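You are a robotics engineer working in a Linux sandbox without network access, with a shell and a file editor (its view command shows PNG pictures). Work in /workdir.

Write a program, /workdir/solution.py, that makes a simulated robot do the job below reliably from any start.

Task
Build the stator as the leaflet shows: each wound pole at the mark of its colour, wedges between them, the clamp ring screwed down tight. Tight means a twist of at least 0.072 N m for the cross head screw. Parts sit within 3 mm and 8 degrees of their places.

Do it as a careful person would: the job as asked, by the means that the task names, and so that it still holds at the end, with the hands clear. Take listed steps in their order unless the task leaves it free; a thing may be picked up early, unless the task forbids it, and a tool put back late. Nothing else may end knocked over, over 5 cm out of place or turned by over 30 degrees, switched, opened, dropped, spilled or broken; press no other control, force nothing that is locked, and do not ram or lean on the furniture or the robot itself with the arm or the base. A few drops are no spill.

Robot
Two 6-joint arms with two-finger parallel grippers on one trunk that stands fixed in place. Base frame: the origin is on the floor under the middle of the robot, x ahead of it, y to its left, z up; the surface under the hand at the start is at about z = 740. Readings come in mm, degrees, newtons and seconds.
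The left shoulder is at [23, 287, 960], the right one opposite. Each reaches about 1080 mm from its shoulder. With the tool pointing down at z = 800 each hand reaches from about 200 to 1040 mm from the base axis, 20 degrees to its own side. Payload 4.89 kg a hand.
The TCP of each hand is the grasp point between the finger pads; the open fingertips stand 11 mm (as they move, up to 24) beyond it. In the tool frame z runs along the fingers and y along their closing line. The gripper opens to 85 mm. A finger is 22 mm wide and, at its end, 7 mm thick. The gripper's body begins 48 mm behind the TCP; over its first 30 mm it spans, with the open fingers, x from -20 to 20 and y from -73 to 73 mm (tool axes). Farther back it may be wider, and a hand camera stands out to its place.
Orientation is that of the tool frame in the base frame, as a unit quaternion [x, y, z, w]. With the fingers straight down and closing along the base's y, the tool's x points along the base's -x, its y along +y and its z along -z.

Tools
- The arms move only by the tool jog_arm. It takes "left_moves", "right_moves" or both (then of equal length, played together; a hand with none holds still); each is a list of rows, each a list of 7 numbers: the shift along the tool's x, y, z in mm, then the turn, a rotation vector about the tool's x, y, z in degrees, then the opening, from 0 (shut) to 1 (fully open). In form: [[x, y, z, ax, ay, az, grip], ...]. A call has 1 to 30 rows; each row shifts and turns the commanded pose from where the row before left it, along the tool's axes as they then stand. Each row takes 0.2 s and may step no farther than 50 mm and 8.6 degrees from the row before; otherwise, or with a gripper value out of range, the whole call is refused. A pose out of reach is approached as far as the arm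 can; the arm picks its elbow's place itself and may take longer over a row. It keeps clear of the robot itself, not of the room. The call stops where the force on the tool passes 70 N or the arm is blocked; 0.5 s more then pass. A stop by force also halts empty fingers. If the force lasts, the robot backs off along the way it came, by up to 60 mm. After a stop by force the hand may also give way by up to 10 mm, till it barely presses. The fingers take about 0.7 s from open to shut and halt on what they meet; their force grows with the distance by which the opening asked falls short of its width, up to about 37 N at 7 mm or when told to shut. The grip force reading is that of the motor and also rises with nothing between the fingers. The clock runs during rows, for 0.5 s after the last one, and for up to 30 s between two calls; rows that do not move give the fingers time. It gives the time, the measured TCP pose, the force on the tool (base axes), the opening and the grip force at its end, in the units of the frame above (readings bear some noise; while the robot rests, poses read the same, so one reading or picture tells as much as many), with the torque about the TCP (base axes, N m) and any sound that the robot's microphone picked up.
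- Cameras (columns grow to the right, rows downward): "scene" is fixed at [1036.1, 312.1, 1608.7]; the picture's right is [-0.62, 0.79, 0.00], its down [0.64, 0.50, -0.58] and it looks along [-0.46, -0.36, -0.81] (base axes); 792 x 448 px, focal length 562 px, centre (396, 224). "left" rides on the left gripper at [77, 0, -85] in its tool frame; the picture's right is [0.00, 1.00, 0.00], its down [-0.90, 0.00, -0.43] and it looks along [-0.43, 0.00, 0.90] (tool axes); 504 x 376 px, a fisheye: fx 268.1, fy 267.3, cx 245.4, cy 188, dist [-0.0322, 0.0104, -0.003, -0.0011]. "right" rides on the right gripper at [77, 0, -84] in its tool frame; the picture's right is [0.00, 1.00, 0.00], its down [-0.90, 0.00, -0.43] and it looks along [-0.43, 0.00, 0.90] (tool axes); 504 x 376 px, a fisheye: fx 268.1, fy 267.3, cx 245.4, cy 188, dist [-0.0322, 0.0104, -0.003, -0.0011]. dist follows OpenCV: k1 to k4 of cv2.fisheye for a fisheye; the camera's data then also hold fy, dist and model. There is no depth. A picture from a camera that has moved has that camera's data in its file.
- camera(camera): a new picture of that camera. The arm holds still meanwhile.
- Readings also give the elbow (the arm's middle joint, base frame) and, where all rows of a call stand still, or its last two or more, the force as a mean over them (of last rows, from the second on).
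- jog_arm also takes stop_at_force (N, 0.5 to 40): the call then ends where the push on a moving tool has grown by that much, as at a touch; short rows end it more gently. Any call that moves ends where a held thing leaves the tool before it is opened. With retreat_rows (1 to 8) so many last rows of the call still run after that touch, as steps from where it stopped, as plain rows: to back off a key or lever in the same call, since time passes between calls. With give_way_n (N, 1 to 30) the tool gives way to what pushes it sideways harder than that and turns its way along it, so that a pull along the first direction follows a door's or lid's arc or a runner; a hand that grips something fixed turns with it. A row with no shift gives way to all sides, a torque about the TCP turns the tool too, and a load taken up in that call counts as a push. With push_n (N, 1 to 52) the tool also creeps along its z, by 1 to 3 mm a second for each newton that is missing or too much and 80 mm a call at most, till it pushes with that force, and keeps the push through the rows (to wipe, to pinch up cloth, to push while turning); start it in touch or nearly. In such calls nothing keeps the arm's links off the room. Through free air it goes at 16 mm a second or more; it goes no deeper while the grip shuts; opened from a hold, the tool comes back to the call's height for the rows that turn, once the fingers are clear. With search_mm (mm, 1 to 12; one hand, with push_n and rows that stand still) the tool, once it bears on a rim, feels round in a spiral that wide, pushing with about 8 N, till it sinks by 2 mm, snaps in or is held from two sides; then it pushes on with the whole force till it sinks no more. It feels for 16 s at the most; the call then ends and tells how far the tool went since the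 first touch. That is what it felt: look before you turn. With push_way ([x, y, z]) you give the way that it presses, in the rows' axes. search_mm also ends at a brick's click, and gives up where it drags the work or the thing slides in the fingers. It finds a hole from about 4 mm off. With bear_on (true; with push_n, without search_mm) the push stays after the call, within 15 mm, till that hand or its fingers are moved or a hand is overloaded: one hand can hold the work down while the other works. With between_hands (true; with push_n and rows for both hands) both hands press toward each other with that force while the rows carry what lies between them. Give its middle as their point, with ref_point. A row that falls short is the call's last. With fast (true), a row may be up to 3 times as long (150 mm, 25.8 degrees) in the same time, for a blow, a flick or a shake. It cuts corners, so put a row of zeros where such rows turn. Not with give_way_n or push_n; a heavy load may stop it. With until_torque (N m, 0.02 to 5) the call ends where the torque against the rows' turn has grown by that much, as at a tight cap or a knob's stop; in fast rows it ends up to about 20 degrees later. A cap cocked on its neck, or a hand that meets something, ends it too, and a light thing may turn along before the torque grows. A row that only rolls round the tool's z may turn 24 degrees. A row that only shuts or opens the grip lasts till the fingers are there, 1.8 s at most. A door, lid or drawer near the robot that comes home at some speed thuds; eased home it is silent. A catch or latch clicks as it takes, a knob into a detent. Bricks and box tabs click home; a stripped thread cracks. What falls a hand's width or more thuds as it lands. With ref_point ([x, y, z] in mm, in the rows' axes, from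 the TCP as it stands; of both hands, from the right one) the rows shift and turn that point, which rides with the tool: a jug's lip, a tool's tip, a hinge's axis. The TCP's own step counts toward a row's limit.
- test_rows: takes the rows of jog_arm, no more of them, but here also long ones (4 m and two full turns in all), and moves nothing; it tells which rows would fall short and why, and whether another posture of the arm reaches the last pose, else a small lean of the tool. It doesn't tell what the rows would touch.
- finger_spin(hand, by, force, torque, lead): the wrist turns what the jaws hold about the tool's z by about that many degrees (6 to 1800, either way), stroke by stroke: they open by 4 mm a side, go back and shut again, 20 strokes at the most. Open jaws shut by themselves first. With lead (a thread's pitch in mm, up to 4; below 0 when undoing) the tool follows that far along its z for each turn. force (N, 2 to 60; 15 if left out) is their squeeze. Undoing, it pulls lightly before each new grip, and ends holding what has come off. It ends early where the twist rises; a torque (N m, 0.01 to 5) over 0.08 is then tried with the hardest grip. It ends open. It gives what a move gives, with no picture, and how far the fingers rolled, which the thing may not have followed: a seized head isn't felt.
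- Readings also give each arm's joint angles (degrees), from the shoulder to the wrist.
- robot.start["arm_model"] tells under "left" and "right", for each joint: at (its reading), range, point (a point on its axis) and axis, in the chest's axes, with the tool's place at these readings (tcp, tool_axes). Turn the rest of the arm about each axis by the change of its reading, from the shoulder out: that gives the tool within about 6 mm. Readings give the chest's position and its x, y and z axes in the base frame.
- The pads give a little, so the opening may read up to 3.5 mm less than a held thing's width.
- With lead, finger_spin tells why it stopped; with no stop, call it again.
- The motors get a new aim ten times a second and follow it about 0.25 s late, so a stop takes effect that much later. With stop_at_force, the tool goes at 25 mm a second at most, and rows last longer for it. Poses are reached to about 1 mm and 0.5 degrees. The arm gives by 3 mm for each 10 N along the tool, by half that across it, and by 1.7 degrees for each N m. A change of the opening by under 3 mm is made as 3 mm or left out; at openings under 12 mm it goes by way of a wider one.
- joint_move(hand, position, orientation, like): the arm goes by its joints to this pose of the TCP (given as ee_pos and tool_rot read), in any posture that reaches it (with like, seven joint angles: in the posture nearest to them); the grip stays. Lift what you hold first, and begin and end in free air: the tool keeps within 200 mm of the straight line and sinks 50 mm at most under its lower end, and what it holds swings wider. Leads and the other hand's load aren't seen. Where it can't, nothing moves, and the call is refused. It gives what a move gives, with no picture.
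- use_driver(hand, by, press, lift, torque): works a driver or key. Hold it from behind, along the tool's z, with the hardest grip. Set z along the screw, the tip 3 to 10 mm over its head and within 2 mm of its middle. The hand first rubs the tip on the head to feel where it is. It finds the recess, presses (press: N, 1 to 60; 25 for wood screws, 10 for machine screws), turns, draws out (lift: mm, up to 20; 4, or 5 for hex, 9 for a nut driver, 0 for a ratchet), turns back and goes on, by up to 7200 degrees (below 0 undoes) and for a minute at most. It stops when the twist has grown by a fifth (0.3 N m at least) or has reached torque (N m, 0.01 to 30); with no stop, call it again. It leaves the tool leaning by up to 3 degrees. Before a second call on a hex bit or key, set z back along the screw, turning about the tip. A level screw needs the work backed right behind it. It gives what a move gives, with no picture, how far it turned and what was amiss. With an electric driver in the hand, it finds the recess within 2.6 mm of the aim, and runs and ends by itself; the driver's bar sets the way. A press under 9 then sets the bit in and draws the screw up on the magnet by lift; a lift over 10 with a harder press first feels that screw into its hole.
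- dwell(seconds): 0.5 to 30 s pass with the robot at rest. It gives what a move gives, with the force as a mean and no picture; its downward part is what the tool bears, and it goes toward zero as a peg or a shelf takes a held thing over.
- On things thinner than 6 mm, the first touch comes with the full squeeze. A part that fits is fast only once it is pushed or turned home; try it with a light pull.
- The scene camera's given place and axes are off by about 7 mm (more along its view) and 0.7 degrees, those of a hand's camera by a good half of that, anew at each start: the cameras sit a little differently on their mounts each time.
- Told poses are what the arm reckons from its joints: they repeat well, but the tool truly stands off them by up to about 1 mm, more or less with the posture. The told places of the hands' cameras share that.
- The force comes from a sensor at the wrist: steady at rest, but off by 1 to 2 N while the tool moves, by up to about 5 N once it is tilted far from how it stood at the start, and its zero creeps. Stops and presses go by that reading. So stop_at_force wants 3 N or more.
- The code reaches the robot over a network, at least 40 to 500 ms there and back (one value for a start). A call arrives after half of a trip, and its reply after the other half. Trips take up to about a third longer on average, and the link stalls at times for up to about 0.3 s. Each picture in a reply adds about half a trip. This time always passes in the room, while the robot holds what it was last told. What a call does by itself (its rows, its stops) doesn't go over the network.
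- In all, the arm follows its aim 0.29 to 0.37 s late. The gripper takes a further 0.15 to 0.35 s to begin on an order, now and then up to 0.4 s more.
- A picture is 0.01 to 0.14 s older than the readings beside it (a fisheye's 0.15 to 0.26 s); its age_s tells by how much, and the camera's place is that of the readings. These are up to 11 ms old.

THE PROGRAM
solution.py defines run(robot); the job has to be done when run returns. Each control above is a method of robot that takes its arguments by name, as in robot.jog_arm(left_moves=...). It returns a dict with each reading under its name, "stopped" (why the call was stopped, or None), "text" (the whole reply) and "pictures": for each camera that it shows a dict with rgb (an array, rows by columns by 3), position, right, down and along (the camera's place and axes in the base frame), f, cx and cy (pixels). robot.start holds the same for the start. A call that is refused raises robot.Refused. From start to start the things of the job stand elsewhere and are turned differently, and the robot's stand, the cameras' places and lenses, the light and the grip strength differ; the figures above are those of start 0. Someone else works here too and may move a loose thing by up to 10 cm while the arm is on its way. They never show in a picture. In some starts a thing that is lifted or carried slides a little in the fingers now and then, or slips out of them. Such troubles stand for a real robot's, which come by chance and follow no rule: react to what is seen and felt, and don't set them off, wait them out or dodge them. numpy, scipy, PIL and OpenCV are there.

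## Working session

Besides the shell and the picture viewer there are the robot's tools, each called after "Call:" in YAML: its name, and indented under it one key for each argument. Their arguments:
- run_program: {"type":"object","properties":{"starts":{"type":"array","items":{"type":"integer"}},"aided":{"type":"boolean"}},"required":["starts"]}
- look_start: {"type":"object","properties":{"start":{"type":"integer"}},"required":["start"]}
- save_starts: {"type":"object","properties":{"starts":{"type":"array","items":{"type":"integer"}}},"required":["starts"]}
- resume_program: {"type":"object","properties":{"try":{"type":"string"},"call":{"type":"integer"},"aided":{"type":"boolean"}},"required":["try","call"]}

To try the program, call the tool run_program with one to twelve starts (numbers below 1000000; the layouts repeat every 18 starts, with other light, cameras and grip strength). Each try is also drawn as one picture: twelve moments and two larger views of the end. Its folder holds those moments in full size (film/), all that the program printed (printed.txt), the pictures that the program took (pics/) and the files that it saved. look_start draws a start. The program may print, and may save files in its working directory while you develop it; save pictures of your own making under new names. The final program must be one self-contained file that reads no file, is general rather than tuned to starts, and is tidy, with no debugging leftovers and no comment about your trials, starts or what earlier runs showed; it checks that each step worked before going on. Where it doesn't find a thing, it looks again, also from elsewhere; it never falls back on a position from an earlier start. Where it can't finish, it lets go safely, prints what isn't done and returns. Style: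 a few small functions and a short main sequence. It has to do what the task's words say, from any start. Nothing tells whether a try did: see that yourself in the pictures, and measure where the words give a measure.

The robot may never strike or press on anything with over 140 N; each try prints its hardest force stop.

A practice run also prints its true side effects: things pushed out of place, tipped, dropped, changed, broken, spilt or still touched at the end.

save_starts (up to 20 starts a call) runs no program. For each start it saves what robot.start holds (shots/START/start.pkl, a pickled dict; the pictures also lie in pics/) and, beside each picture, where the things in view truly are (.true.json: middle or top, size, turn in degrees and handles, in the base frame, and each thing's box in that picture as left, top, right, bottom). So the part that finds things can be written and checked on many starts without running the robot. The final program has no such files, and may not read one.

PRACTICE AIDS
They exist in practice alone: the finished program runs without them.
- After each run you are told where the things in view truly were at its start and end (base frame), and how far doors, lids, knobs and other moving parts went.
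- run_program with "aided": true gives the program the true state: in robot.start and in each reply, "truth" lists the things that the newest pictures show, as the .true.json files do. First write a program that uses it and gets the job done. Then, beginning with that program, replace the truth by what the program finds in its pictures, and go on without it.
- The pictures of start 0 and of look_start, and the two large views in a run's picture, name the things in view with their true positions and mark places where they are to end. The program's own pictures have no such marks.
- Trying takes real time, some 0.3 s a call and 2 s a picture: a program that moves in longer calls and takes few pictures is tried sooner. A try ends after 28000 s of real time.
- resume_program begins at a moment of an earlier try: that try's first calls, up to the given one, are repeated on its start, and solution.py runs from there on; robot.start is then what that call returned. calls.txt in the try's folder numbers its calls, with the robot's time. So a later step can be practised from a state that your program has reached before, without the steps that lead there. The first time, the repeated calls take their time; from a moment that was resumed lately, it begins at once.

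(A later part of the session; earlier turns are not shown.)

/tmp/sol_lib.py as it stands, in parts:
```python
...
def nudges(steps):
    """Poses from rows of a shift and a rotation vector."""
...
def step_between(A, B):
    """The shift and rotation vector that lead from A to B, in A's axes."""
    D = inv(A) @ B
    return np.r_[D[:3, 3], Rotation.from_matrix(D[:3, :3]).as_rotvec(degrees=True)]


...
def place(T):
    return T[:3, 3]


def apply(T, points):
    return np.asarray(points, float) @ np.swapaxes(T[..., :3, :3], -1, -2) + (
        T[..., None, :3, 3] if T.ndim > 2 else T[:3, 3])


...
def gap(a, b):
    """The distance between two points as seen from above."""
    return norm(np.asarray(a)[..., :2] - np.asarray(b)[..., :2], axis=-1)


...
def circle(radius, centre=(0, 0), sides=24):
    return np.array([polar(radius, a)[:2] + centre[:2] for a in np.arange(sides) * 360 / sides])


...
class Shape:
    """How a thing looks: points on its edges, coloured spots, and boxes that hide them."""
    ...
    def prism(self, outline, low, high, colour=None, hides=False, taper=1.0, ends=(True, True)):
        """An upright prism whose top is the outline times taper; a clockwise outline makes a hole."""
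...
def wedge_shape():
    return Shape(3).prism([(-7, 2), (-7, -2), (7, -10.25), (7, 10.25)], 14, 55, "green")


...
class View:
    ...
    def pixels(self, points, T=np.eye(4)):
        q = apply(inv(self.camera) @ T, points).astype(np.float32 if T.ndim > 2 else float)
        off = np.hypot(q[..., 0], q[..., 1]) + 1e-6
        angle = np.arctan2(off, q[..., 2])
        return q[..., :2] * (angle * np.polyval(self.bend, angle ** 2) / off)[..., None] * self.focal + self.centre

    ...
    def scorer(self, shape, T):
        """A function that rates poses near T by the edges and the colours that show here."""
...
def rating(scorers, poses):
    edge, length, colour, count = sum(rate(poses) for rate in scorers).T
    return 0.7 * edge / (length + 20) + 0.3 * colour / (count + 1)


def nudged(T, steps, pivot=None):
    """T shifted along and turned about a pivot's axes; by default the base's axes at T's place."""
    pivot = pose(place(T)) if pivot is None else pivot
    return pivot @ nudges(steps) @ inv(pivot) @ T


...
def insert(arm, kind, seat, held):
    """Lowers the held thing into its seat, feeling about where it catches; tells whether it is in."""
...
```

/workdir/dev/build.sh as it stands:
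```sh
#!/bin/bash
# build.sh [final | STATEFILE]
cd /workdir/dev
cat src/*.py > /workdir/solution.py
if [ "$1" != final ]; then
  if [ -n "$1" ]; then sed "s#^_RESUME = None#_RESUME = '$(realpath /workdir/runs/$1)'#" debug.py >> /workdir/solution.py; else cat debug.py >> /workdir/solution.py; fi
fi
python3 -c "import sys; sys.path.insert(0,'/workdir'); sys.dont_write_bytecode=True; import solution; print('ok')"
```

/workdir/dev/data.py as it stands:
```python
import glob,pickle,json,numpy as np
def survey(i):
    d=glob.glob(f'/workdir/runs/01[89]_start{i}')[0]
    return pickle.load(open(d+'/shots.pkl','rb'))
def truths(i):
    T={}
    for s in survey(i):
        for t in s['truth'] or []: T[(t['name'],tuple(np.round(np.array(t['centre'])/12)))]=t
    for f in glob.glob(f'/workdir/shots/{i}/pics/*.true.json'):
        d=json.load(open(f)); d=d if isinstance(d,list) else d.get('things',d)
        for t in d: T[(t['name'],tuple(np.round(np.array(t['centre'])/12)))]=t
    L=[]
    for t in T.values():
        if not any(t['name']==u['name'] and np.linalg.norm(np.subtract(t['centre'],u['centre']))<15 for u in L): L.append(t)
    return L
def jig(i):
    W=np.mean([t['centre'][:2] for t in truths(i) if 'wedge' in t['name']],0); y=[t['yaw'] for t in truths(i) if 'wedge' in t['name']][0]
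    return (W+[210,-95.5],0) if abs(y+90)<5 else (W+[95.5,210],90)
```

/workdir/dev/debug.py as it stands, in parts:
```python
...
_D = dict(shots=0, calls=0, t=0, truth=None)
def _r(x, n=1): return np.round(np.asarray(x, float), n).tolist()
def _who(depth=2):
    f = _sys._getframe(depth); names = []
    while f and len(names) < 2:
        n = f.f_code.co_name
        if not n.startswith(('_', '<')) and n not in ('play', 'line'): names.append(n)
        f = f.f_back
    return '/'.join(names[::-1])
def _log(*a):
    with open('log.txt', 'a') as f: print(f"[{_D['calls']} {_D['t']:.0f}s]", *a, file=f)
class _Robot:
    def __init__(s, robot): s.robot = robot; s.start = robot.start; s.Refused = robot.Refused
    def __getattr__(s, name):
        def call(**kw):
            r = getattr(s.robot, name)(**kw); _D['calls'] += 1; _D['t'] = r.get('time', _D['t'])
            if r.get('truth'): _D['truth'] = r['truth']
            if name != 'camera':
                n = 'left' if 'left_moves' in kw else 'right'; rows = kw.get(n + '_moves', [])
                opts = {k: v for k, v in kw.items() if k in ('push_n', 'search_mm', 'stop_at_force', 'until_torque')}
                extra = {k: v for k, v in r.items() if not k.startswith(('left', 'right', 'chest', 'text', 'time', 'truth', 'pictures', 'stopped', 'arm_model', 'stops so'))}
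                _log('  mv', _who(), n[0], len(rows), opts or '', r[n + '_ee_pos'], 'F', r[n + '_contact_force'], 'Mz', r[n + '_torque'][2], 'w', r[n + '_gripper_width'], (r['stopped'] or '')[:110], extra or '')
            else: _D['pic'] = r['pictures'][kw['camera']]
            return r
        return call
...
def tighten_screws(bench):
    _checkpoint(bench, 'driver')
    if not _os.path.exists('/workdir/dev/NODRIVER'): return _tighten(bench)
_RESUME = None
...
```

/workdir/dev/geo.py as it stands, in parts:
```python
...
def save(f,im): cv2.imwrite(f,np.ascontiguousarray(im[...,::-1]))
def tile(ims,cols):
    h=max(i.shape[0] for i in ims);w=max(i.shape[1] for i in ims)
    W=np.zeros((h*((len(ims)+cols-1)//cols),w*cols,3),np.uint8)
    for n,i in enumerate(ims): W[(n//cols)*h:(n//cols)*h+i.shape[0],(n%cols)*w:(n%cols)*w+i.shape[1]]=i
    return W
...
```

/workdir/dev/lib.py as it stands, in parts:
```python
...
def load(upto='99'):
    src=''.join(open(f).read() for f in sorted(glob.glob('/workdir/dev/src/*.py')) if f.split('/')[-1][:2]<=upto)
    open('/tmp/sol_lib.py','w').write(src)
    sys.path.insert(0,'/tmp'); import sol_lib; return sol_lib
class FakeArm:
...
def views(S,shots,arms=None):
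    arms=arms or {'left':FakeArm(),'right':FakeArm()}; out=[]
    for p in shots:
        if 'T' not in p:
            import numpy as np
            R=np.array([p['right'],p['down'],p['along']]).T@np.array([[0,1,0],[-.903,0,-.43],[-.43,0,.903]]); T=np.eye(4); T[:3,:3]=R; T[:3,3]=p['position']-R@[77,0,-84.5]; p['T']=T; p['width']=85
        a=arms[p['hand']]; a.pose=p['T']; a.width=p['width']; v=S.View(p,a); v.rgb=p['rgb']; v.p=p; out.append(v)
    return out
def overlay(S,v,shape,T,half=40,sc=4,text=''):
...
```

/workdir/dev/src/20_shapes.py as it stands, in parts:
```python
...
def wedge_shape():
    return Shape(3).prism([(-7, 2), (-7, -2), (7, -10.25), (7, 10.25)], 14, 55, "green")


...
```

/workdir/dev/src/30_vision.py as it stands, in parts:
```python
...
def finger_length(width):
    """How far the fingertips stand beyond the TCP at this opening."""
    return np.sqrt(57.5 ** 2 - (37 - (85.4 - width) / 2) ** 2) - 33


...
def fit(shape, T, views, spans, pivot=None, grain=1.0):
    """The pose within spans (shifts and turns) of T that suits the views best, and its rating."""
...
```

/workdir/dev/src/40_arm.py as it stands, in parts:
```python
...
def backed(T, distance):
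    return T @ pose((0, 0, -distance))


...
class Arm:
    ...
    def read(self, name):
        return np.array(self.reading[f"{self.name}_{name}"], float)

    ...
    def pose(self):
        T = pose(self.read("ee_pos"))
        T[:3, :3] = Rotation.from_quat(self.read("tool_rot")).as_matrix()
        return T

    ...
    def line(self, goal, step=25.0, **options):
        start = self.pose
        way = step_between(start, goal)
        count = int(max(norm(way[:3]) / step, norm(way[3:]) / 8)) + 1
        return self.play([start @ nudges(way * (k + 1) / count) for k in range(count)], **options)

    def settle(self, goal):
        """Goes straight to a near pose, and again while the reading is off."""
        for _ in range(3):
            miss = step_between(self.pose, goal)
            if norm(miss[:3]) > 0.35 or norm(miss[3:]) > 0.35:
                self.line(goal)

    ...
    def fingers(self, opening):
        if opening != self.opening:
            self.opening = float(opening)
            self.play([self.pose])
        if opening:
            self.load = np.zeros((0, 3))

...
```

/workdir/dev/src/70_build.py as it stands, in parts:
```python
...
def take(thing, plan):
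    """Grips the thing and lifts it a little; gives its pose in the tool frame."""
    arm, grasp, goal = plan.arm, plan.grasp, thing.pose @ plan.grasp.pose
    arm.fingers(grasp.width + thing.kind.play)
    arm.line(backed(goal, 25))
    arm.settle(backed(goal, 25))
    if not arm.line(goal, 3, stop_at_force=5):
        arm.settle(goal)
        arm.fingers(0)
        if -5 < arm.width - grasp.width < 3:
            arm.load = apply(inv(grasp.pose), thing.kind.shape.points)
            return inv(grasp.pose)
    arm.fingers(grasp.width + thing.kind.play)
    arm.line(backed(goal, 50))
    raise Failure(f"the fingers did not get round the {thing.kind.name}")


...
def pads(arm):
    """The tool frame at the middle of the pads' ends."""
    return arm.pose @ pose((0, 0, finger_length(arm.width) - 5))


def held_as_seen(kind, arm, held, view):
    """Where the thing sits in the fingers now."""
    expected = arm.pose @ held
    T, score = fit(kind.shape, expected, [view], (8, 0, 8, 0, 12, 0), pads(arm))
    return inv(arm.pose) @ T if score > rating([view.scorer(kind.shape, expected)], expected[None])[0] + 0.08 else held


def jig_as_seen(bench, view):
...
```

View /workdir/runs/020_start1/film.png

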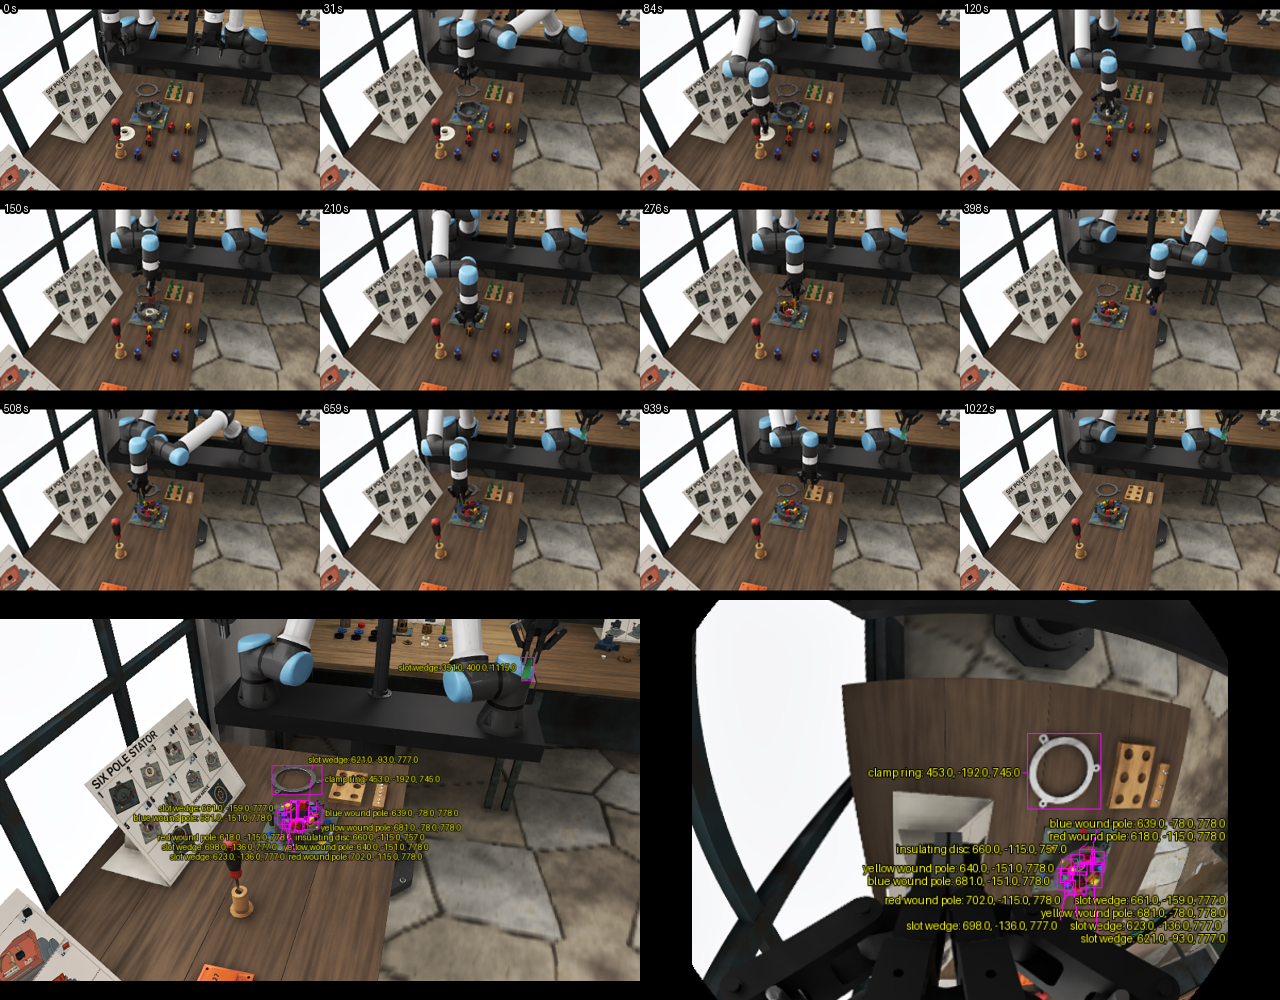

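```bash
cd /workdir; cat > dev/runs.py <<'EOF'
import pickle,glob
def stream(path):
    out=[]
    with open(path,'rb') as f:
        while True:
            try: out.append(pickle.load(f))
            except EOFError: return out
def rundir(n): return sorted(glob.glob(f'/workdir/runs/{n}*'))[0]
def shots(n): return {p['n']:p for p in stream(rundir(n)+'/shots.pk')}
def fits(n): return stream(rundir(n)+'/fits.pk')
def view(S,p,mount=None):
    import lib
    a=lib.FakeArm(); a.mount=p['mount'] if mount is None else mount; a.name=p['hand']
    return lib.views(S,[p],{p['hand']:a})[0]
EOF
cat > /tmp/a1.py <<'EOF'
import sys; sys.path.insert(0,'/workdir/dev')
import lib,runs,numpy as np
from numpy.linalg import inv,norm
np.set_printoptions(precision=1,suppress=True,linewidth=200)
S=lib.load(); n=sys.argv[1]
sh=runs.shots(n); tiles=[]
for f in runs.fits(n):
    if 'held_as_seen' not in f['who']: continue
    p=sh[f['pics'][0]]; k=[k for k in S.PARTS if k.name==f['name']][0]
    cz={'disc':(0,0,9),'wedge':(0,0,27.5),'screw':(0,0,9),'clamp ring':(0,0,5)}.get(k.name,(1.2,0,28.3))
    c=S.apply(f['T'],cz); t=min(p['truth'],key=lambda t:norm(np.array(t['centre'])-c))
    Rt=p['T'][:3,:3]
    print(p['n'],k.name,'true-exp (tool)',Rt.T@(np.array(t['centre'])-c),'tilt',t['tilt'],'fit-exp',Rt.T@(S.apply(f['R'],cz)-c),'w',p['width'], {kk:v for kk,v in t.items() if kk not in('name','centre','box','tilt')} if len(tiles)<1 else '')
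    v=runs.view(S,p); tiles.append(lib.overlay(S,v,k.shape,f['T'],60,2,str(p['n'])))
lib.save('/tmp/o.png',lib.tile(tiles,5))
EOF
sed -n 1,60p dev/geo.py | grep -n "def save\|def tile" -A6; OMP_NUM_THREADS=1 python3 /tmp/a1.py 020
```

```text
40:def save(f,im): cv2.imwrite(f,np.ascontiguousarray(im[...,::-1]))
41:def tile(ims,cols):
42-    h=max(i.shape[0] for i in ims);w=max(i.shape[1] for i in ims)
43-    W=np.zeros((h*((len(ims)+cols-1)//cols),w*cols,3),np.uint8)
44-    for n,i in enumerate(ims): W[(n//cols)*h:(n//cols)*h+i.shape[0],(n%cols)*w:(n%cols)*w+i.shape[1]]=i
45-    return W
46-def tri(vs,uvs):
47-    A=np.zeros((3,3));b=np.zeros(3)
13 disc true-exp (tool) [-0.9 -0.2 -0.4] tilt 0 fit-exp [ 0.4  0.  -1.3] w 40.7 {'size': [97.0, 97.0, 18.0], 'yaw': 121.0, 'foot_top_z': [805.0, 824.0]}
16 red pole true-exp (tool) [-0.4  0.1 -0.1] tilt 0 fit-exp [-0.4  0.   1. ] w 12.0 
19 red pole true-exp (tool) [-0.9 -0.1 -0.4] tilt 0 fit-exp [-1.1 -0.  -0.8] w 12.0 
22 yellow pole true-exp (tool) [-0.2  0.3  0.6] tilt 0 fit-exp [ 0.7 -0.  -0.7] w 12.0 
25 yellow pole true-exp (tool) [-0.1 -0.7  0.4] tilt 1 fit-exp [0.  0.  0.4] w 12.0 
28 blue pole true-exp (tool) [-0.2 -0.3 -0.6] tilt 1 fit-exp [-2.  -0.   3.5] w 12.0 
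31 blue pole true-exp (tool) [ 0.3 -0.   1.5] tilt 1 fit-exp [0.  0.  0.2] w 16.1 
33 blue pole true-exp (tool) [-1.5  0.5  4.4] tilt 0 fit-exp [-4.7 -0.   7.4] w 12.0 
36 wedge true-exp (tool) [ 0.8  0.3 -0.1] tilt 0 fit-exp [ 5.6 -0.  -3.2] w 14.0 
37 wedge true-exp (tool) [-6.3 -0.2  0.5] tilt 9 fit-exp [-1.9  0.  -2.7] w 14.0 
38 wedge true-exp (tool) [-4.3 -0.1  1.4] tilt 4 fit-exp [ 0.4 -0.  -1. ] w 14.0 
47 wedge true-exp (tool) [0.1 0.4 0.1] tilt 0 fit-exp [ 3.1  0.  -0.9] w 14.0 
51 wedge true-exp (tool) [-0.3 -0.4 -0.3] tilt 0 fit-exp [ 5.9 -0.  -5. ] w 14.0 
52 wedge true-exp (tool) [-5.1  0.2  3.3] tilt 3 fit-exp [-1.5  0.   2.2] w 14.0 
53 wedge true-exp (tool) [-3.1  0.3 -0.7] tilt 6 fit-exp [-2.   0.  -1.2] w 14.0 
61 wedge true-exp (tool) [-0.4 -0.1  0.3] tilt 1 fit-exp [3.4 0.  0.1] w 14.0 
64 wedge true-exp (tool) [-1.1 -0.2  0. ] tilt 1 fit-exp [-1.7 -0.   2.6] w 14.0 
67 wedge true-exp (tool) [-0.4  0.   0. ] tilt 0 fit-exp [ 3.2  0.  -0.8] w 14.0 
```

View /tmp/o.png

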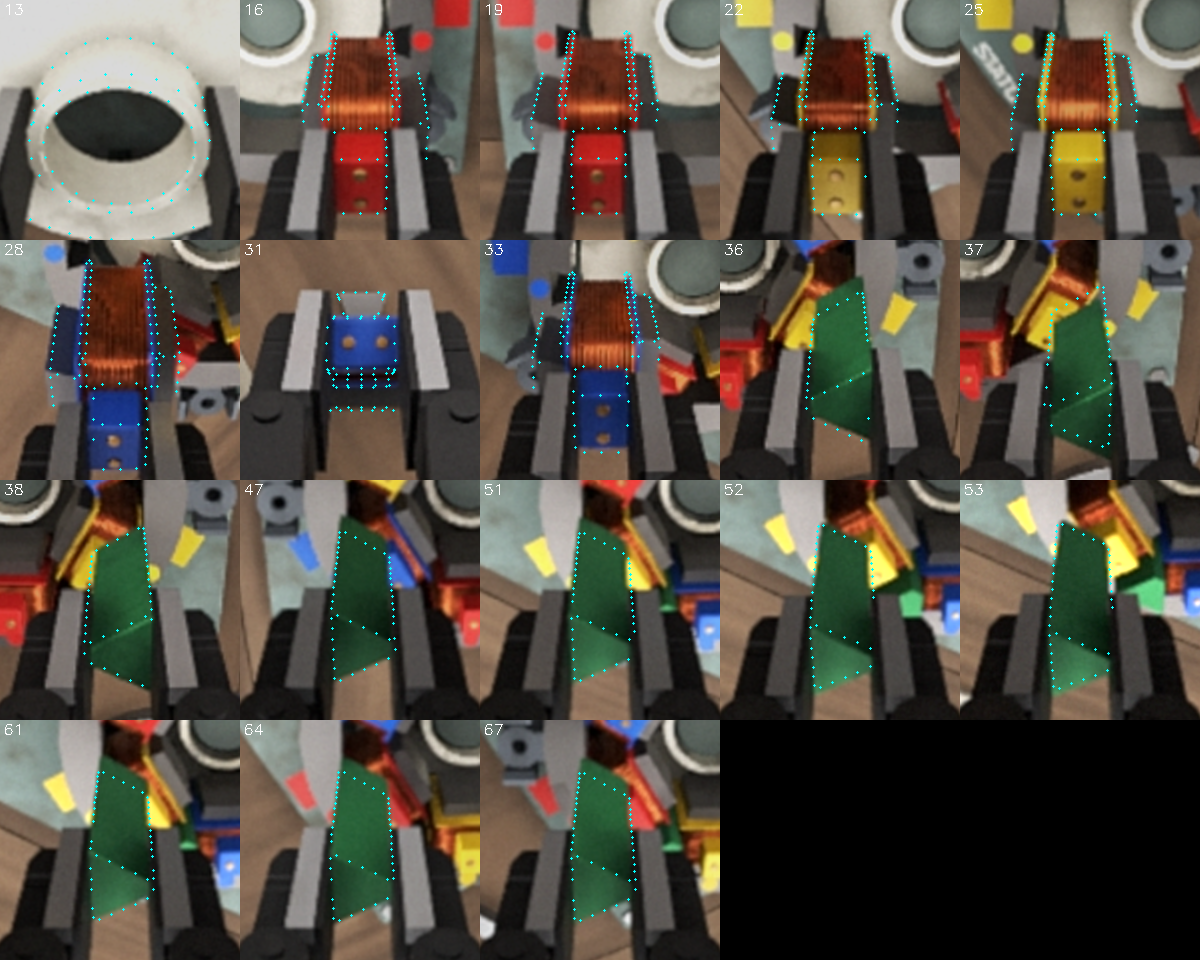

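```bash
cd /workdir; cat > /tmp/a2.py <<'EOF'
import sys; sys.path.insert(0,'/workdir/dev')
import lib,runs,numpy as np,cv2
from numpy.linalg import inv,norm
S=lib.load(); sh=runs.shots('020'); tiles=[]
sp=S.wedge_shape()
for f in runs.fits('020'):
    if 'held_as_seen' not in f['who'] or f['pics'][0] not in (36,47,67,37): continue
    p=sh[f['pics'][0]]; v=runs.view(S,p)
    c=np.round(v.pixels(np.array([0,0,25.]),f['T'])); sc=9; half=34
    M=np.array([[sc,0,-(c[0]-half)*sc],[0,sc,-(c[1]-half)*sc]],float)
    im=cv2.warpAffine(v.rgb,M,(2*half*sc,2*half*sc),flags=cv2.INTER_CUBIC); im=np.clip(im*1.5,0,255).astype(np.uint8)
    for z in (0,7,14,55):
        for q in [(-7, 2), (-7, -2), (7, -10.25), (7, 10.25)]:
            u=v.pixels(np.array([*q,z],float),f['T']); cv2.circle(im,tuple(np.round(M@[*u,1]).astype(int).tolist()),2,{0:(255,0,255),7:(255,255,0)}.get(z,(0,255,255)),-1)
    tiles.append(im)
lib.save('/tmp/o.png',lib.tile(tiles,2))
EOF
OMP_NUM_THREADS=1 python3 /tmp/a2.py; grep -n ' mv ' runs/020_start1/log.txt | sed -n '95,112p;228,245p' | cut -c1-250
```

```text
159:[117 207s]   mv take/settle r 1  [801.4, -79.6, 835.6] F [0.1, 0.1, -0.4] Mz 0.01 w 27.6  
160:[118 210s]   mv bring/take r 9 {'stop_at_force': 5} [801.4, -79.7, 810.2] F [0.2, 0.1, -0.1] Mz 0.0 w 27.6  
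161:[119 211s]   mv take/settle r 1  [801.5, -79.7, 810.3] F [0.1, 0.0, 0.1] Mz 0.0 w 27.6  
162:[120 212s]   mv take/settle r 1  [802.3, -78.6, 810.2] F [0.4, 0.1, -0.4] Mz 0.02 w 27.6  
163:[121 213s]   mv take/settle r 1  [801.4, -79.8, 811.3] F [-0.4, 0.1, -0.4] Mz 0.0 w 27.6  
164:[122 214s]   mv take/fingers r 1  [801.4, -79.8, 811.4] F [-0.2, 0.6, -0.5] Mz 0.0 w 12.0  
165:[123 216s]   mv bring/bring r 3  [801.6, -79.8, 835.4] F [-0.1, 0.2, -2.7] Mz -0.01 w 12.0  
166:[124 217s]   mv bring/travel r 2  [801.1, -79.3, 888.5] F [-0.1, 0.0, -2.2] Mz -0.03 w 12.0  
167:[125 219s]   mv bring/travel r 7  [640.3, -150.9, 888.8] F [0.4, 0.0, -1.8] Mz 0.01 w 12.0  
170:[127 221s]   mv bring/insert r 2  [639.9, -151.8, 864.0] F [0.0, 0.3, -1.5] Mz 0.01 w 12.0  
171:[128 222s]   mv insert/settle r 1  [640.9, -150.5, 863.5] F [-0.1, 0.1, -2.4] Mz 0.0 w 12.0  
172:[129 223s]   mv insert/settle r 1  [639.7, -150.7, 863.9] F [0.0, -0.4, -2.2] Mz 0.01 w 12.0  
173:[130 224s]   mv insert/settle r 1  [640.6, -150.5, 863.1] F [0.3, 0.0, -1.8] Mz 0.0 w 12.0  
174:[131 228s]   mv insert/lower r 23 {'stop_at_force': 4} [640.1, -150.2, 825.9] F [-0.5, 0.2, -2.5] Mz -0.02 w 12.0 stopped in row 21 (right hand): the force on the tool changed by as much as was asked; the commanded pose now  
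175:[132 246s]   mv bring/insert r 2 {'push_n': 8, 'search_mm': 2} [640.3, -150.3, 820.5] F [-4.7, 2.9, 4.6] Mz 0.0 w 12.0  {'the right tool went since the first touch': [0.3, 0.0, -0.6]}
176:[133 248s]   mv insert/lower r 2 {'stop_at_force': 8} [640.2, -150.5, 820.4] F [-7.5, 3.5, 11.2] Mz -0.14 w 12.0  
177:[134 250s]   mv release/fingers r 1  [640.1, -150.4, 820.4] F [0.0, 0.1, -0.3] Mz -0.02 w 19.6  
178:[135 251s]   mv bring/release r 1  [641.5, -151.1, 839.4] F [0.4, 0.3, -0.8] Mz -0.03 w 19.6  
327:[265 465s]   mv insert/lower l 18 {'stop_at_force': 4} [659.0, -160.1, 861.8] F [0.2, 0.2, 0.9] Mz 0.0 w 14.0 stopped in row 6 (left hand): the force on the tool changed by as much as was asked; the commanded pose now li 
328:[266 482s]   mv bring/insert l 2 {'push_n': 8, 'search_mm': 2} [659.5, -161.1, 860.8] F [-1.4, 1.4, 7.3] Mz 0.0 w 14.0  {'the left tool went since the first touch': [0.7, -0.9, -1.0]}
329:[267 484s]   mv insert/lower l 15 {'stop_at_force': 8} [659.9, -161.6, 860.3] F [0.2, -0.1, 1.1] Mz -0.02 w 14.0 stopped in row 5 (left hand): the force on the tool changed by as much as was asked; the commanded pose now li 
330:[268 501s]   mv bring/insert l 2 {'push_n': 8, 'search_mm': 2} [660.5, -162.7, 859.0] F [-1.0, 1.9, 7.7] Mz -0.02 w 14.0  {'the left tool went since the first touch': [0.7, -0.6, -1.0]}
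331:[269 503s]   mv insert/lower l 14 {'stop_at_force': 8} [661.5, -162.9, 858.7] F [0.1, 0.3, 1.1] Mz -0.02 w 14.0 stopped in row 5 (left hand): the force on the tool changed by as much as was asked; the commanded pose now li 
332:[270 504s]   mv bring/bring l 3  [657.0, -159.3, 882.1] F [-1.2, 0.3, -0.9] Mz -0.02 w 14.0  
335:[272 505s]   mv bring/insert l 1  [656.7, -159.6, 865.3] F [-0.7, -0.1, -0.3] Mz -0.02 w 14.0  
336:[273 506s]   mv insert/settle l 1  [656.9, -159.7, 864.2] F [-0.4, 0.5, -0.3] Mz 0.0 w 14.0  
337:[274 507s]   mv insert/settle l 1  [657.5, -159.4, 864.8] F [-1.2, -0.2, -0.6] Mz -0.02 w 14.0  
338:[275 508s]   mv insert/settle l 1  [656.3, -159.2, 865.0] F [-0.8, 0.7, -0.6] Mz -0.01 w 14.0  
339:[276 510s]   mv insert/lower l 19 {'stop_at_force': 4} [656.7, -159.4, 859.1] F [-0.8, 0.5, 0.7] Mz 0.0 w 14.0 stopped in row 7 (left hand): the force on the tool changed by as much as was asked; the commanded pose now li 
340:[277 528s]   mv bring/insert l 2 {'push_n': 8, 'search_mm': 2} [656.5, -160.5, 858.4] F [0.8, 1.7, 7.0] Mz -0.03 w 14.0  {'the left tool went since the first touch': [-0.4, -0.9, -0.5]}
341:[278 529s]   mv insert/lower l 15 {'stop_at_force': 8} [656.8, -160.9, 858.4] F [-1.1, 0.1, 1.6] Mz -0.02 w 14.0 stopped in row 4 (left hand): the force on the tool changed by as much as was asked; the commanded pose now li 
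342:[279 547s]   mv bring/insert l 2 {'push_n': 8, 'search_mm': 2} [655.8, -159.8, 858.0] F [1.0, -2.5, 8.5] Mz -0.01 w 14.0  {'the left tool went since the first touch': [-0.5, 0.8, -0.5]}
343:[280 548s]   mv insert/lower l 15 {'stop_at_force': 8} [655.0, -159.3, 858.2] F [-0.4, -0.3, 2.8] Mz 0.0 w 14.0 stopped in row 5 (left hand): the force on the tool changed by as much as was asked; the commanded pose now li 
344:[281 550s]   mv bring/bring l 3  [656.8, -158.5, 879.5] F [-0.9, 0.7, -0.1] Mz -0.03 w 14.0  
347:[283 551s]   mv bring/insert l 1  [657.4, -160.3, 863.5] F [0.0, 0.5, 0.2] Mz 0.0 w 14.0  
348:[284 552s]   mv insert/settle l 1  [657.0, -159.2, 863.6] F [0.0, 0.4, 0.1] Mz 0.0 w 14.0  
```

View /tmp/o.png

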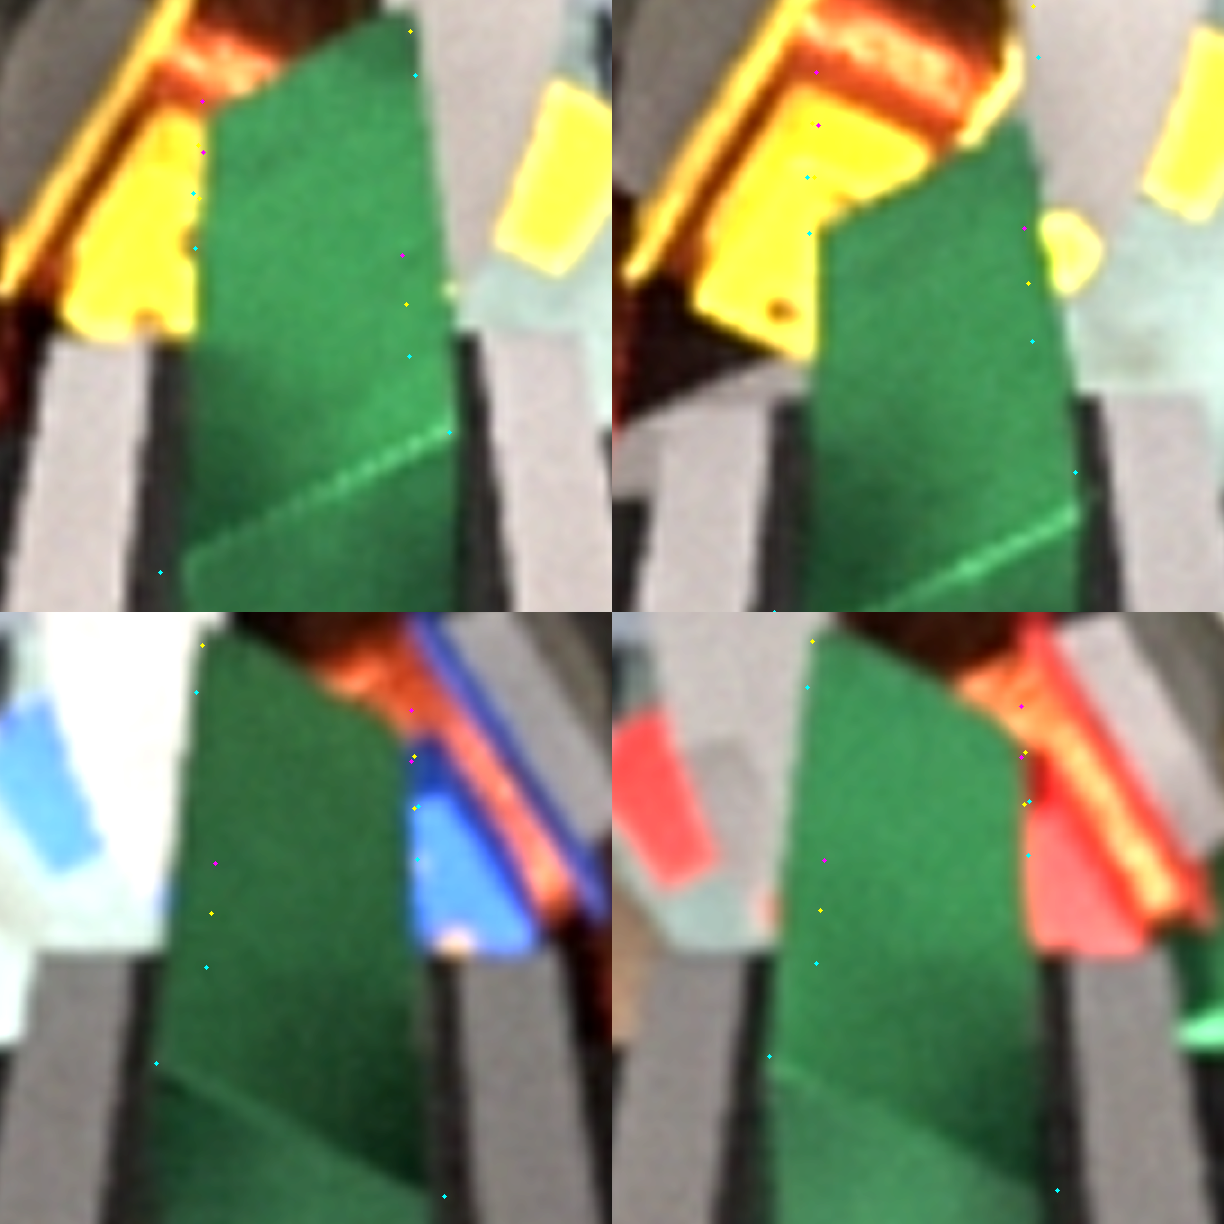

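```bash
cd /workdir; cat > /tmp/a3.py <<'EOF'
import sys; sys.path.insert(0,'/workdir/dev')
import lib,runs,numpy as np,cv2
from numpy.linalg import inv,norm
from scipy.optimize import minimize
np.set_printoptions(precision=2,suppress=True,linewidth=200)
S=lib.load(); sh=runs.shots('020'); data=[]
for f in runs.fits('020'):
    if f['name']=='wedge' and 'held' in f['who'] and f['pics'][0] in (36,47,51,61,64,67): data.append((runs.view(S,sh[f['pics'][0]]),f['T'],1))
    if f['name']=='wedge' and 'approach' in f['who']: data.append((runs.view(S,sh[f['pics'][0]]),f['R'],0))
def shape(x,held):
    xn,hn,xw,hw,lo,hi=x
    return S.Shape(2).prism([(xn,hn),(xn,-hn),(xw,-hw),(xw,hw)],lo if held else 14,hi,'green')
def score(x):
    s=0
    for v,T,held in data:
        sp=shape(x,held); st=np.array([[a,b,0,0,0,0] for a in np.arange(-1,1.01,.25) for b in np.arange(-1,1.01,.25)])
        s+=S.rating([v.scorer(sp,T)],S.nudged(T,st)).max()
    return s/len(data)
x=np.array([-7,2,7,10.25,5,55.]); print(score(x))
for it in range(3):
    for k in range(6):
        c=[(score(x+np.eye(6)[k]*d),d) for d in np.array([-2,-1,-.5,0,.5,1,2])/(it+1)]
        x[k]+=max(c)[1]
    print(x,max(c)[0])
EOF
OMP_NUM_THREADS=1 python3 /tmp/a3.py; python3 - <<'EOF'
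import sys; sys.path.insert(0,'/workdir/dev')
import runs
sh=runs.shots('020'); print([t for t in sh[35]['truth'] if 'wedge' in t['name']][:1])
EOF
```

```text
0.6280337233583445
[-6.5   2.    7.   10.25  4.   54.5 ] 0.6348712986826991
[-6.75  2.25  7.   10.    3.   54.5 ] 0.6372423168782099
[-6.58  2.25  7.   10.    3.67 54.83] 0.6389049335366302
[{'name': 'slot wedge', 'centre': [500.0, 6.0, 771.0], 'size': [14.0, 21.0, 55.0], 'yaw': -90.0, 'tilt': 0, 'foot_top_z': [744.0, 799.0]}]
```

```bash
cd /workdir; sed -n '116,124p' runs/020_start1/calls.txt | cut -c1-300; grep -n 'stopped in' runs/020_start1/log.txt | head -1; grep -rh "commanded pose now" runs/0*/printed.txt | cut -c1-600 | head -3; cat dev/base1.py | head -60
```

```text
116 206.4 s jog_arm
117 207.4 s jog_arm
118 210.0 s jog_arm
119 211.0 s jog_arm
120 212.0 s jog_arm
121 213.0 s jog_arm
122 214.3 s jog_arm
123 215.8 s jog_arm
124 217.0 s jog_arm
82:[51 102s]   mv insert/lower r 26 {'stop_at_force': 4} [659.8, -115.3, 777.7] F [0.9, 0.0, -1.2] Mz 0.0 w 40.7 stopped in row 25 (right hand): the force on the tool changed by as much as was asked; the commanded pose now  
import numpy as np, cv2, pickle, time
from scipy.spatial.transform import Rotation as Rot
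UP=np.array([0,0,1.])
FLIP=np.diag([-1.,1,-1])
def rz(a): return Rot.from_euler('z',a,degrees=True).as_matrix()
def pose(p,R=np.eye(3)):
    T=np.eye(4); T[:3,:3]=R; T[:3,3]=p; return T
def down(yaw,tilt=0.): return Rot.from_euler('ZY',[yaw,-tilt],degrees=True).as_matrix()@FLIP
def sh(T,d): return pose(T[:3,3]+d,T[:3,:3])
def tip(w): return np.sqrt(57.5**2-(37-(85.4-w)/2)**2)-33
SHOTS=[]
class Arm:
    def __init__(s,robot,name):
        s.robot=robot; s.name=name; s.side=1 if name=='right' else -1
        s.base=np.array([60,-420.*s.side,960]); s.r=robot.start; s.grip=min(1,s.width/85) if s.r[name+'_grasp_force']<10 else 0
    @property
    def T(s): return pose(s.r[s.name+'_ee_pos'],Rot.from_quat(s.r[s.name+'_tool_rot']).as_matrix())
    @property
    def width(s): return s.r[s.name+'_gripper_width']
    def log(s,tag=''):
        r=s.r;n=s.name
        e=Rot.from_matrix(s.T[:3,:3]@FLIP).as_euler('ZYX',degrees=True).round(1).tolist()
        print(f"{r['time']:.1f} {tag} {n[0]} p{r[n+'_ee_pos']} e{e} F{r[n+'_contact_force']} M{r[n+'_torque']} w{s.width} g{r[n+'_grasp_force']}",(r['stopped'] or '')[:90], {k:v for k,v in r.items() if not k.startswith(('left','right','chest','text','time','truth','pictures','stopped','arm_model','stops so'))} or '')
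    def ik(s,T):
        W=T[:3,3]-242*T[:3,2]-s.base; phi=np.arctan2(W[1],W[0])-np.arcsin(s.side*133.5/np.hypot(W[0],W[1]))
        Rh=Rot.from_euler('z',phi).as_matrix(); p,w,r=Rot.from_matrix(Rh.T@T[:3,:3]@FLIP).as_euler('YXZ')
        Q=Rh.T@W-100*np.array([np.cos(p),0,-np.sin(p)])
        return np.array([phi,Q[0],T[2,3],p,w,r]),np.hypot(Q[0],Q[2])
    def fk(s,u):
        phi,rho,z,p,w,r=u; Rh=Rot.from_euler('z',phi).as_matrix(); R=Rh@Rot.from_euler('YXZ',[p,w,r]).as_matrix()@FLIP
        P=s.base+Rh@np.array([rho+100*np.cos(p),s.side*133.5,0])+242*R[:,2]; P[2]=z; return pose(P,R)
    def play(s,Ts,**kw):
        rows=[];A=s.T
        for B in Ts:
            D=np.linalg.inv(A)@B; rows.append([*D[:3,3],*Rot.from_matrix(D[:3,:3]).as_rotvec(degrees=True),s.grip]); A=B
        for i in range(0,len(rows),30):
            s.r=s.robot.jog_arm(**{s.name+'_moves':np.array(rows[i:i+30]).tolist()},**kw)
            if s.r['stopped']: break
    def swing(s,T):
        a,b=s.ik(s.T)[0],s.ik(T)[0]; n=1
        while True:
            Ts=[s.fk(a+(b-a)*i/n) for i in range(n+1)]
            if all(np.linalg.norm(A[:3,3]-B[:3,3])<45 and Rot.from_matrix(A[:3,:3].T@B[:3,:3]).magnitude()<np.radians(8.4) for A,B in zip(Ts,Ts[1:])): break
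            n+=1
        s.play(Ts[1:])
    def line(s,T,step=30,**kw):
        A=s.T; rv=Rot.from_matrix(A[:3,:3].T@T[:3,:3]).as_rotvec(); d=T[:3,3]-A[:3,3]
        n=int(max(np.linalg.norm(d)/step,np.degrees(np.linalg.norm(rv))/8))+1
        s.play([pose(A[:3,3]+d*i/n,A[:3,:3]@Rot.from_rotvec(rv*i/n).as_matrix()) for i in range(1,n+1)],**kw)
    def exact(s,T,n=2):
        s.line(T)
        for _ in range(n):
            if np.linalg.norm(s.T[:3,3]-T[:3,3])<0.2: break
            s.line(T)
    def fingers(s,w):
        s.grip=w/85; s.play([s.T])
    def go(s,T,z=900):
        print('stretch',s.ik(T)[1].round(),np.degrees(s.ik(T)[0][5]).round())
        A=s.T
        if A[2,3]<z: s.line(sh(A,UP*(z-A[2,3])))
```

```bash
cd /workdir; python3 - <<'EOF'
import re
def sub(f,a,b):
    p='/workdir/dev/'+f; s=open(p).read(); assert s.count(a)==1,(f,a,s.count(a)); open(p,'w').write(s.replace(a,b))
sub('src/20_shapes.py','prism([(-7, 2), (-7, -2), (7, -10.25), (7, 10.25)], 14, 55, "green")','prism([(-6.8, 2.2), (-6.8, -2.2), (7, -10.1), (7, 10.1)], 3.5, 55, "green")')
sub('src/40_arm.py','''            if norm(miss[:3]) > 0.35 or norm(miss[3:]) > 0.35:''','''            if gap(place(self.pose), place(goal)) > 0.6 or norm(miss[:3]) > 1.2 or norm(miss[3:]) > 0.6:''')
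sub('src/70_build.py','''    arm.line(backed(goal, 25))
    arm.settle(backed(goal, 25))
    if not arm.line(goal, 3, stop_at_force=5):
        arm.settle(goal)
        arm.fingers(0)
        if -5 < arm.width - grasp.width < 3:
            arm.load = apply(inv(grasp.pose), thing.kind.shape.points)
            return inv(grasp.pose)
''','''    arm.line(backed(goal, 25))
    if not arm.line(goal, 3, stop_at_force=5):
        arm.settle(goal)
        arm.fingers(0)
        if -5 < arm.width - grasp.width < 3:
            held = nudges(step_between(arm.pose, goal) * (1, 0, 1, 0, 1, 0)) @ inv(grasp.pose)
            arm.load = apply(held, thing.kind.shape.points)
            return held
''')
sub('src/70_build.py','''    """The tool frame at the middle of the pads' ends."""
    return arm.pose @ pose((0, 0, finger_length(arm.width) - 5))
''','''    """An upright frame between the pads' ends, its y along their closing line."""
    closing = arm.pose[:2, 1]
    return pose(apply(arm.pose, (0, 0, finger_length(arm.width) - 5)), np.degrees(np.arctan2(-closing[0], closing[1])))
''')
sub('src/70_build.py','''    expected = arm.pose @ held
    T, score = fit(kind.shape, expected, [view], (8, 0, 8, 0, 12, 0), pads(arm))
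    return inv(arm.pose) @ T if score > rating([view.scorer(kind.shape, expected)], expected[None])[0] + 0.08 else held
''','''    expected = arm.pose @ held
    fits = [fit(kind.shape, expected, [view], spans, pads(arm)) for spans in ((0,) * 6, (0, 0, 12, 0, 12, 0), (8, 0, 12, 0, 12, 0))]
    T = max(zip(fits, (0, 0.07, 0.15)), key=lambda pair: pair[0][1] - pair[1])[0][0]
    return inv(arm.pose) @ T
''')
sub('debug.py','''                _log('  mv', _who()''','''                with open('moves.pk', 'ab') as f: _pk.dump(dict(who=_who(), name=name, kw=kw, call=_D['calls'], r={k: v for k, v in r.items() if k not in ('pictures', 'arm_model')}), f)
                _watch(r, n)
                _log('  mv', _who()''')
sub('debug.py','''class _Robot:''','''def _watch(r, n):
    T = pose(r[n + '_ee_pos']); T[:3, :3] = Rotation.from_quat(r[n + '_tool_rot']).as_matrix()
    h = _D.get('held')
    if r[n + '_grasp_force'] < 12 or not r.get('truth'): _D['held'] = None; return
    if h is None:
        L = [t for t in r['truth'] if norm(np.array(t['centre']) - apply(T, (0, 0, 30))) < (90 if r[n + '_gripper_width'] > 13 else 45)]
        if L and r[n + '_gripper_width'] > 3:
            t = min(L, key=lambda t: gap(t['centre'], place(T))); _D['held'] = (t['name'], apply(inv(T), t['centre']), t['tilt'])
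        return
    L = [t for t in r['truth'] if t['name'] == h[0]]
    if not L: return
    t = min(L, key=lambda t: norm(apply(inv(T), t['centre']) - h[1])); d = apply(inv(T), t['centre']) - h[1]
    if norm(d) > 2.5 and 'driver' not in h[0]:
        _log('SLID', h[0], _who(3), 'tool', _r(d), 'base', _r(T[:3, :3] @ d), 'tilt', h[2], '->', t['tilt'], 'at', t['centre'], 'w', r[n + '_gripper_width']); _D['held'] = (h[0], h[1] + d, t['tilt'])
class _Robot:''')
EOF
grep -n "def fit" -A24 dev/src/30_vision.py >/dev/null; dev/build.sh
cat > dev/sum.sh <<'EOF'
#!/bin/bash
for d in /workdir/runs/$1*; do echo "== $(basename $d)"; grep -E 'SLID|FAILURE|END|Traceback|Error|NOTE' $d/log.txt | cut -c1-200; done
EOF
chmod +x dev/sum.sh; OMP_NUM_THREADS=1 python3 /tmp/t4.py 2>&1 | tail -22 | cut -c1-250
```

```text
ok
```

```bash
cd /workdir; cat /tmp/t4.py
```

```text
import sys; sys.path.insert(0,'/workdir/dev')
from lib import *
S=load('60'); from sol_lib import *
import pickle
for i in map(int,sys.argv[1:]):
    t=time.time(); b=Bench(FakeRobot()); V=bviews(S,b,survey(i)); ok=b.find_fixtures(V); t1=time.time(); b.take_stock(V)
    L=b.fixed[1].pose; tl=[x for x in truths(i) if 'leaflet' in x['name']]
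    print(i,ok,'leaf',apply(L,(0,-96,0))[:2].round(),yawof(L),tl and (tl[0]['centre'][:2],tl[0]['yaw']),'drv',place(b.driver.pose).round(),[sum(x.kind is k for x in b.loose) for k in PARTS],'screws',[place(x.pose)[:2].round().tolist() for x in b.loose if x.kind is SCREW],round(t1-t),round(time.time()-t1),flush=True)
    pickle.dump(dict(jig=b.jig,leaf=L,drv=b.driver.pose,loose=[(x.kind.name,x.pose) for x in b.loose],grid=b.chart.layer(0),mounts=[a.mount for a in b.arms]),open(f'/tmp/world{i}.pkl','wb'))
```

Call:
run_program:
  starts: [1,4]
  aided: true

```text
start 1: the program crashed; ended at 681 s after 409 calls; force stops 0; side effects: st driver is still touched; picture: runs/021_start1/film.png
truly, at the start (base frame, mm): insulating disc middle [818.0, -200.0, 749.0], turned 121.0 degrees; red wound pole middle [754.0, 17.0, 768.0], turned -112.0 degrees; yellow wound pole middle [802.0, -80.0, 768.0], turned -70.0 degrees; blue wound pole middle [950.0, -95.0, 768.0], turned -57.0 degrees; red wound pole middle [862.0, -67.0, 768.0], turned -67.0 degrees; yellow wound pole middle [743.0, 95.0, 768.0], turned -119.0 degrees; blue wound pole middle [920.0, 66.0, 768.0], turned -103.0 degrees; slot wedge middle [500.0, 6.0, 771.0], turned -90.0 degrees; slot wedge middle [450.0, 6.0, 771.0], turned -90.0 degrees; slot wedge middle [400.0, 6.0, 771.0], turned -90.0 degrees; slot wedge middle [500.0, -44.0, 771.0], turned -90.0 degrees; slot wedge middle [450.0, -44.0, 771.0], turned -90.0 degrees; slot wedge middle [400.0, -44.0, 771.0], turned -90.0 degrees; clamp ring middle [453.0, -192.0, 745.0], turned -114.0 degrees; cross head screw middle [506.0, 75.0, 753.0], turned -180.0 degrees; cross head screw middle [470.0, 75.0, 753.0], turned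 -180.0 degrees
truly, at the end (base frame, mm): insulating disc middle [660.0, -115.0, 757.0], turned 121.0 degrees; red wound pole middle [618.0, -115.0, 778.0], turned -180.0 degrees; yellow wound pole middle [639.0, -152.0, 778.0], turned -120.0 degrees; blue wound pole middle [681.0, -151.0, 778.0], turned -59.0 degrees; red wound pole middle [702.0, -115.0, 778.0], turned 0.0 degrees; yellow wound pole middle [682.0, -78.0, 778.0], turned 60.0 degrees; blue wound pole middle [639.0, -79.0, 778.0], turned 120.0 degrees; slot wedge middle [660.0, -159.0, 777.0], turned -90.0 degrees; slot wedge middle [621.0, -93.0, 777.0], turned 150.0 degrees; slot wedge middle [698.0, -93.0, 777.0], turned 31.0 degrees; slot wedge middle [698.0, -137.0, 777.0], turned -31.0 degrees; slot wedge middle [622.0, -137.0, 777.0], turned -150.0 degrees; slot wedge middle [661.0, -71.0, 777.0], turned 93.0 degrees; clamp ring middle [659.0, -124.0, 793.0], turned -180.0 degrees; cross head screw middle [594.0, -77.0, 794.0], turned 150.0 degrees; cross head screw middle [660.0, -191.0, 794.0], turned 148.0 degrees
Traceback (most recent call last):
  File "solution.py", line 1277, in run
    try: _run(_Robot(robot))
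         ~~~~^^^^^^^^^^^^^^^
  File "solution.py", line 1167, in run
    tighten_screws(bench)
    ~~~~~~~~~~~~~~^^^^^^^
  File "solution.py", line 1263, in tighten_screws
    if not _os.path.exists('/workdir/dev/NODRIVER'): return _tighten(bench)
                                                            ~~~~~~~~^^^^^^^
  File "solution.py", line 1150, in tighten_screws
    driver.drive(head, stroke)
    ~~~~~~~~~~~~^^^^^^^^^^^^^^
  File "solution.py", line 1122, in drive
    self.swing_back(top, stroke)
    ~~~~~~~~~~~~~~~^^^^^^^^^^^^^
  File "solution.py", line 1106, in swing_back
    arm.play([driver_at(head + 14 * UP, stroke.axis, heading) @ inv(self.held) for heading in headings])
    ~~~~~~~~^^^^^^^^^^^^^^^^^^^^^^^^^^^^^^^^^^^^^^^^^^^^^^^^^^^^^^^^^^^^^^^^^^^^^^^^^^^^^^^^^^^^^^^^^^^^
  File "solution.py", line 553, in play
    self.reading = self.robot.jog_arm(**{f"{self.name}_moves": rows[first:first + 30]}, **options)
                   ~~~~~~~~~~~~~~~~~~^^^^^^^^^^^^^^^^^^^^^^^^^^^^^^^^^^^^^^^^^^^^^^^^^^^^^^^^^^^^^
  File "solution.py", line 1205, in call
    r = getattr(s.robot, name)(**kw); _D['calls'] += 1; _D['t'] = r.get('time', _D['t'])
Refused: row 1 steps farther than a row can; nothing moved

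start 4: the program ran to its end; ended at 923 s after 439 calls; force stops 0; side effects: st wedge on the floor; picture: runs/021_start4/film.png
truly, at the start (base frame, mm): insulating disc middle [962.0, 82.0, 749.0], turned 0.0 degrees; red wound pole middle [740.0, -6.0, 768.0], turned -12.0 degrees; yellow wound pole middle [833.0, 98.0, 768.0], turned 23.0 degrees; blue wound pole middle [868.0, 216.0, 768.0], turned -4.0 degrees; red wound pole middle [652.0, -63.0, 768.0], turned 25.0 degrees; yellow wound pole middle [762.0, 113.0, 768.0], turned 5.0 degrees; blue wound pole middle [859.0, 271.0, 768.0], turned 6.0 degrees; slot wedge middle [744.0, -250.0, 771.0], turned 0.0 degrees; slot wedge middle [744.0, -300.0, 771.0], turned 0.0 degrees; slot wedge middle [744.0, -350.0, 771.0], turned 0.0 degrees; slot wedge middle [794.0, -250.0, 771.0], turned 0.0 degrees; slot wedge middle [794.0, -300.0, 771.0], turned 0.0 degrees; slot wedge middle [794.0, -350.0, 771.0], turned 0.0 degrees; clamp ring middle [940.0, -284.0, 745.0], turned -4.0 degrees; cross head screw middle [675.0, -244.0, 753.0], turned -90.0 degrees; cross head screw middle [675.0, -280.0, 753.0], turned -90.0 degrees
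truly, at the end (base frame, mm): insulating disc middle [865.0, -90.0, 757.0], turned -30.0 degrees; red wound pole middle [865.0, -133.0, 778.0], turned -90.0 degrees; yellow wound pole middle [828.0, -69.0, 778.0], turned 150.0 degrees; blue wound pole middle [828.0, -111.0, 778.0], turned -150.0 degrees; red wound pole middle [865.0, -49.0, 778.0], turned 90.0 degrees; yellow wound pole middle [902.0, -112.0, 778.0], turned -30.0 degrees; blue wound pole middle [902.0, -69.0, 778.0], turned 30.0 degrees; slot wedge middle [886.0, -129.0, 777.0], turned -60.0 degrees; slot wedge middle [843.0, -52.0, 777.0], turned 119.0 degrees; slot wedge middle [910.0, -91.0, 777.0], turned 0.0 degrees; slot wedge middle [820.0, -90.0, 777.0], turned -180.0 degrees; slot wedge middle [843.0, -128.0, 777.0], turned -120.0 degrees; clamp ring middle [940.0, -284.0, 745.0], turned -4.0 degrees
Looking again: the wedge does not go in.
Looking again: a wedge was not found.
Looking again: a wedge was not found.
Looking again: a wedge was not found.
Not done: a wedge was not found.
```

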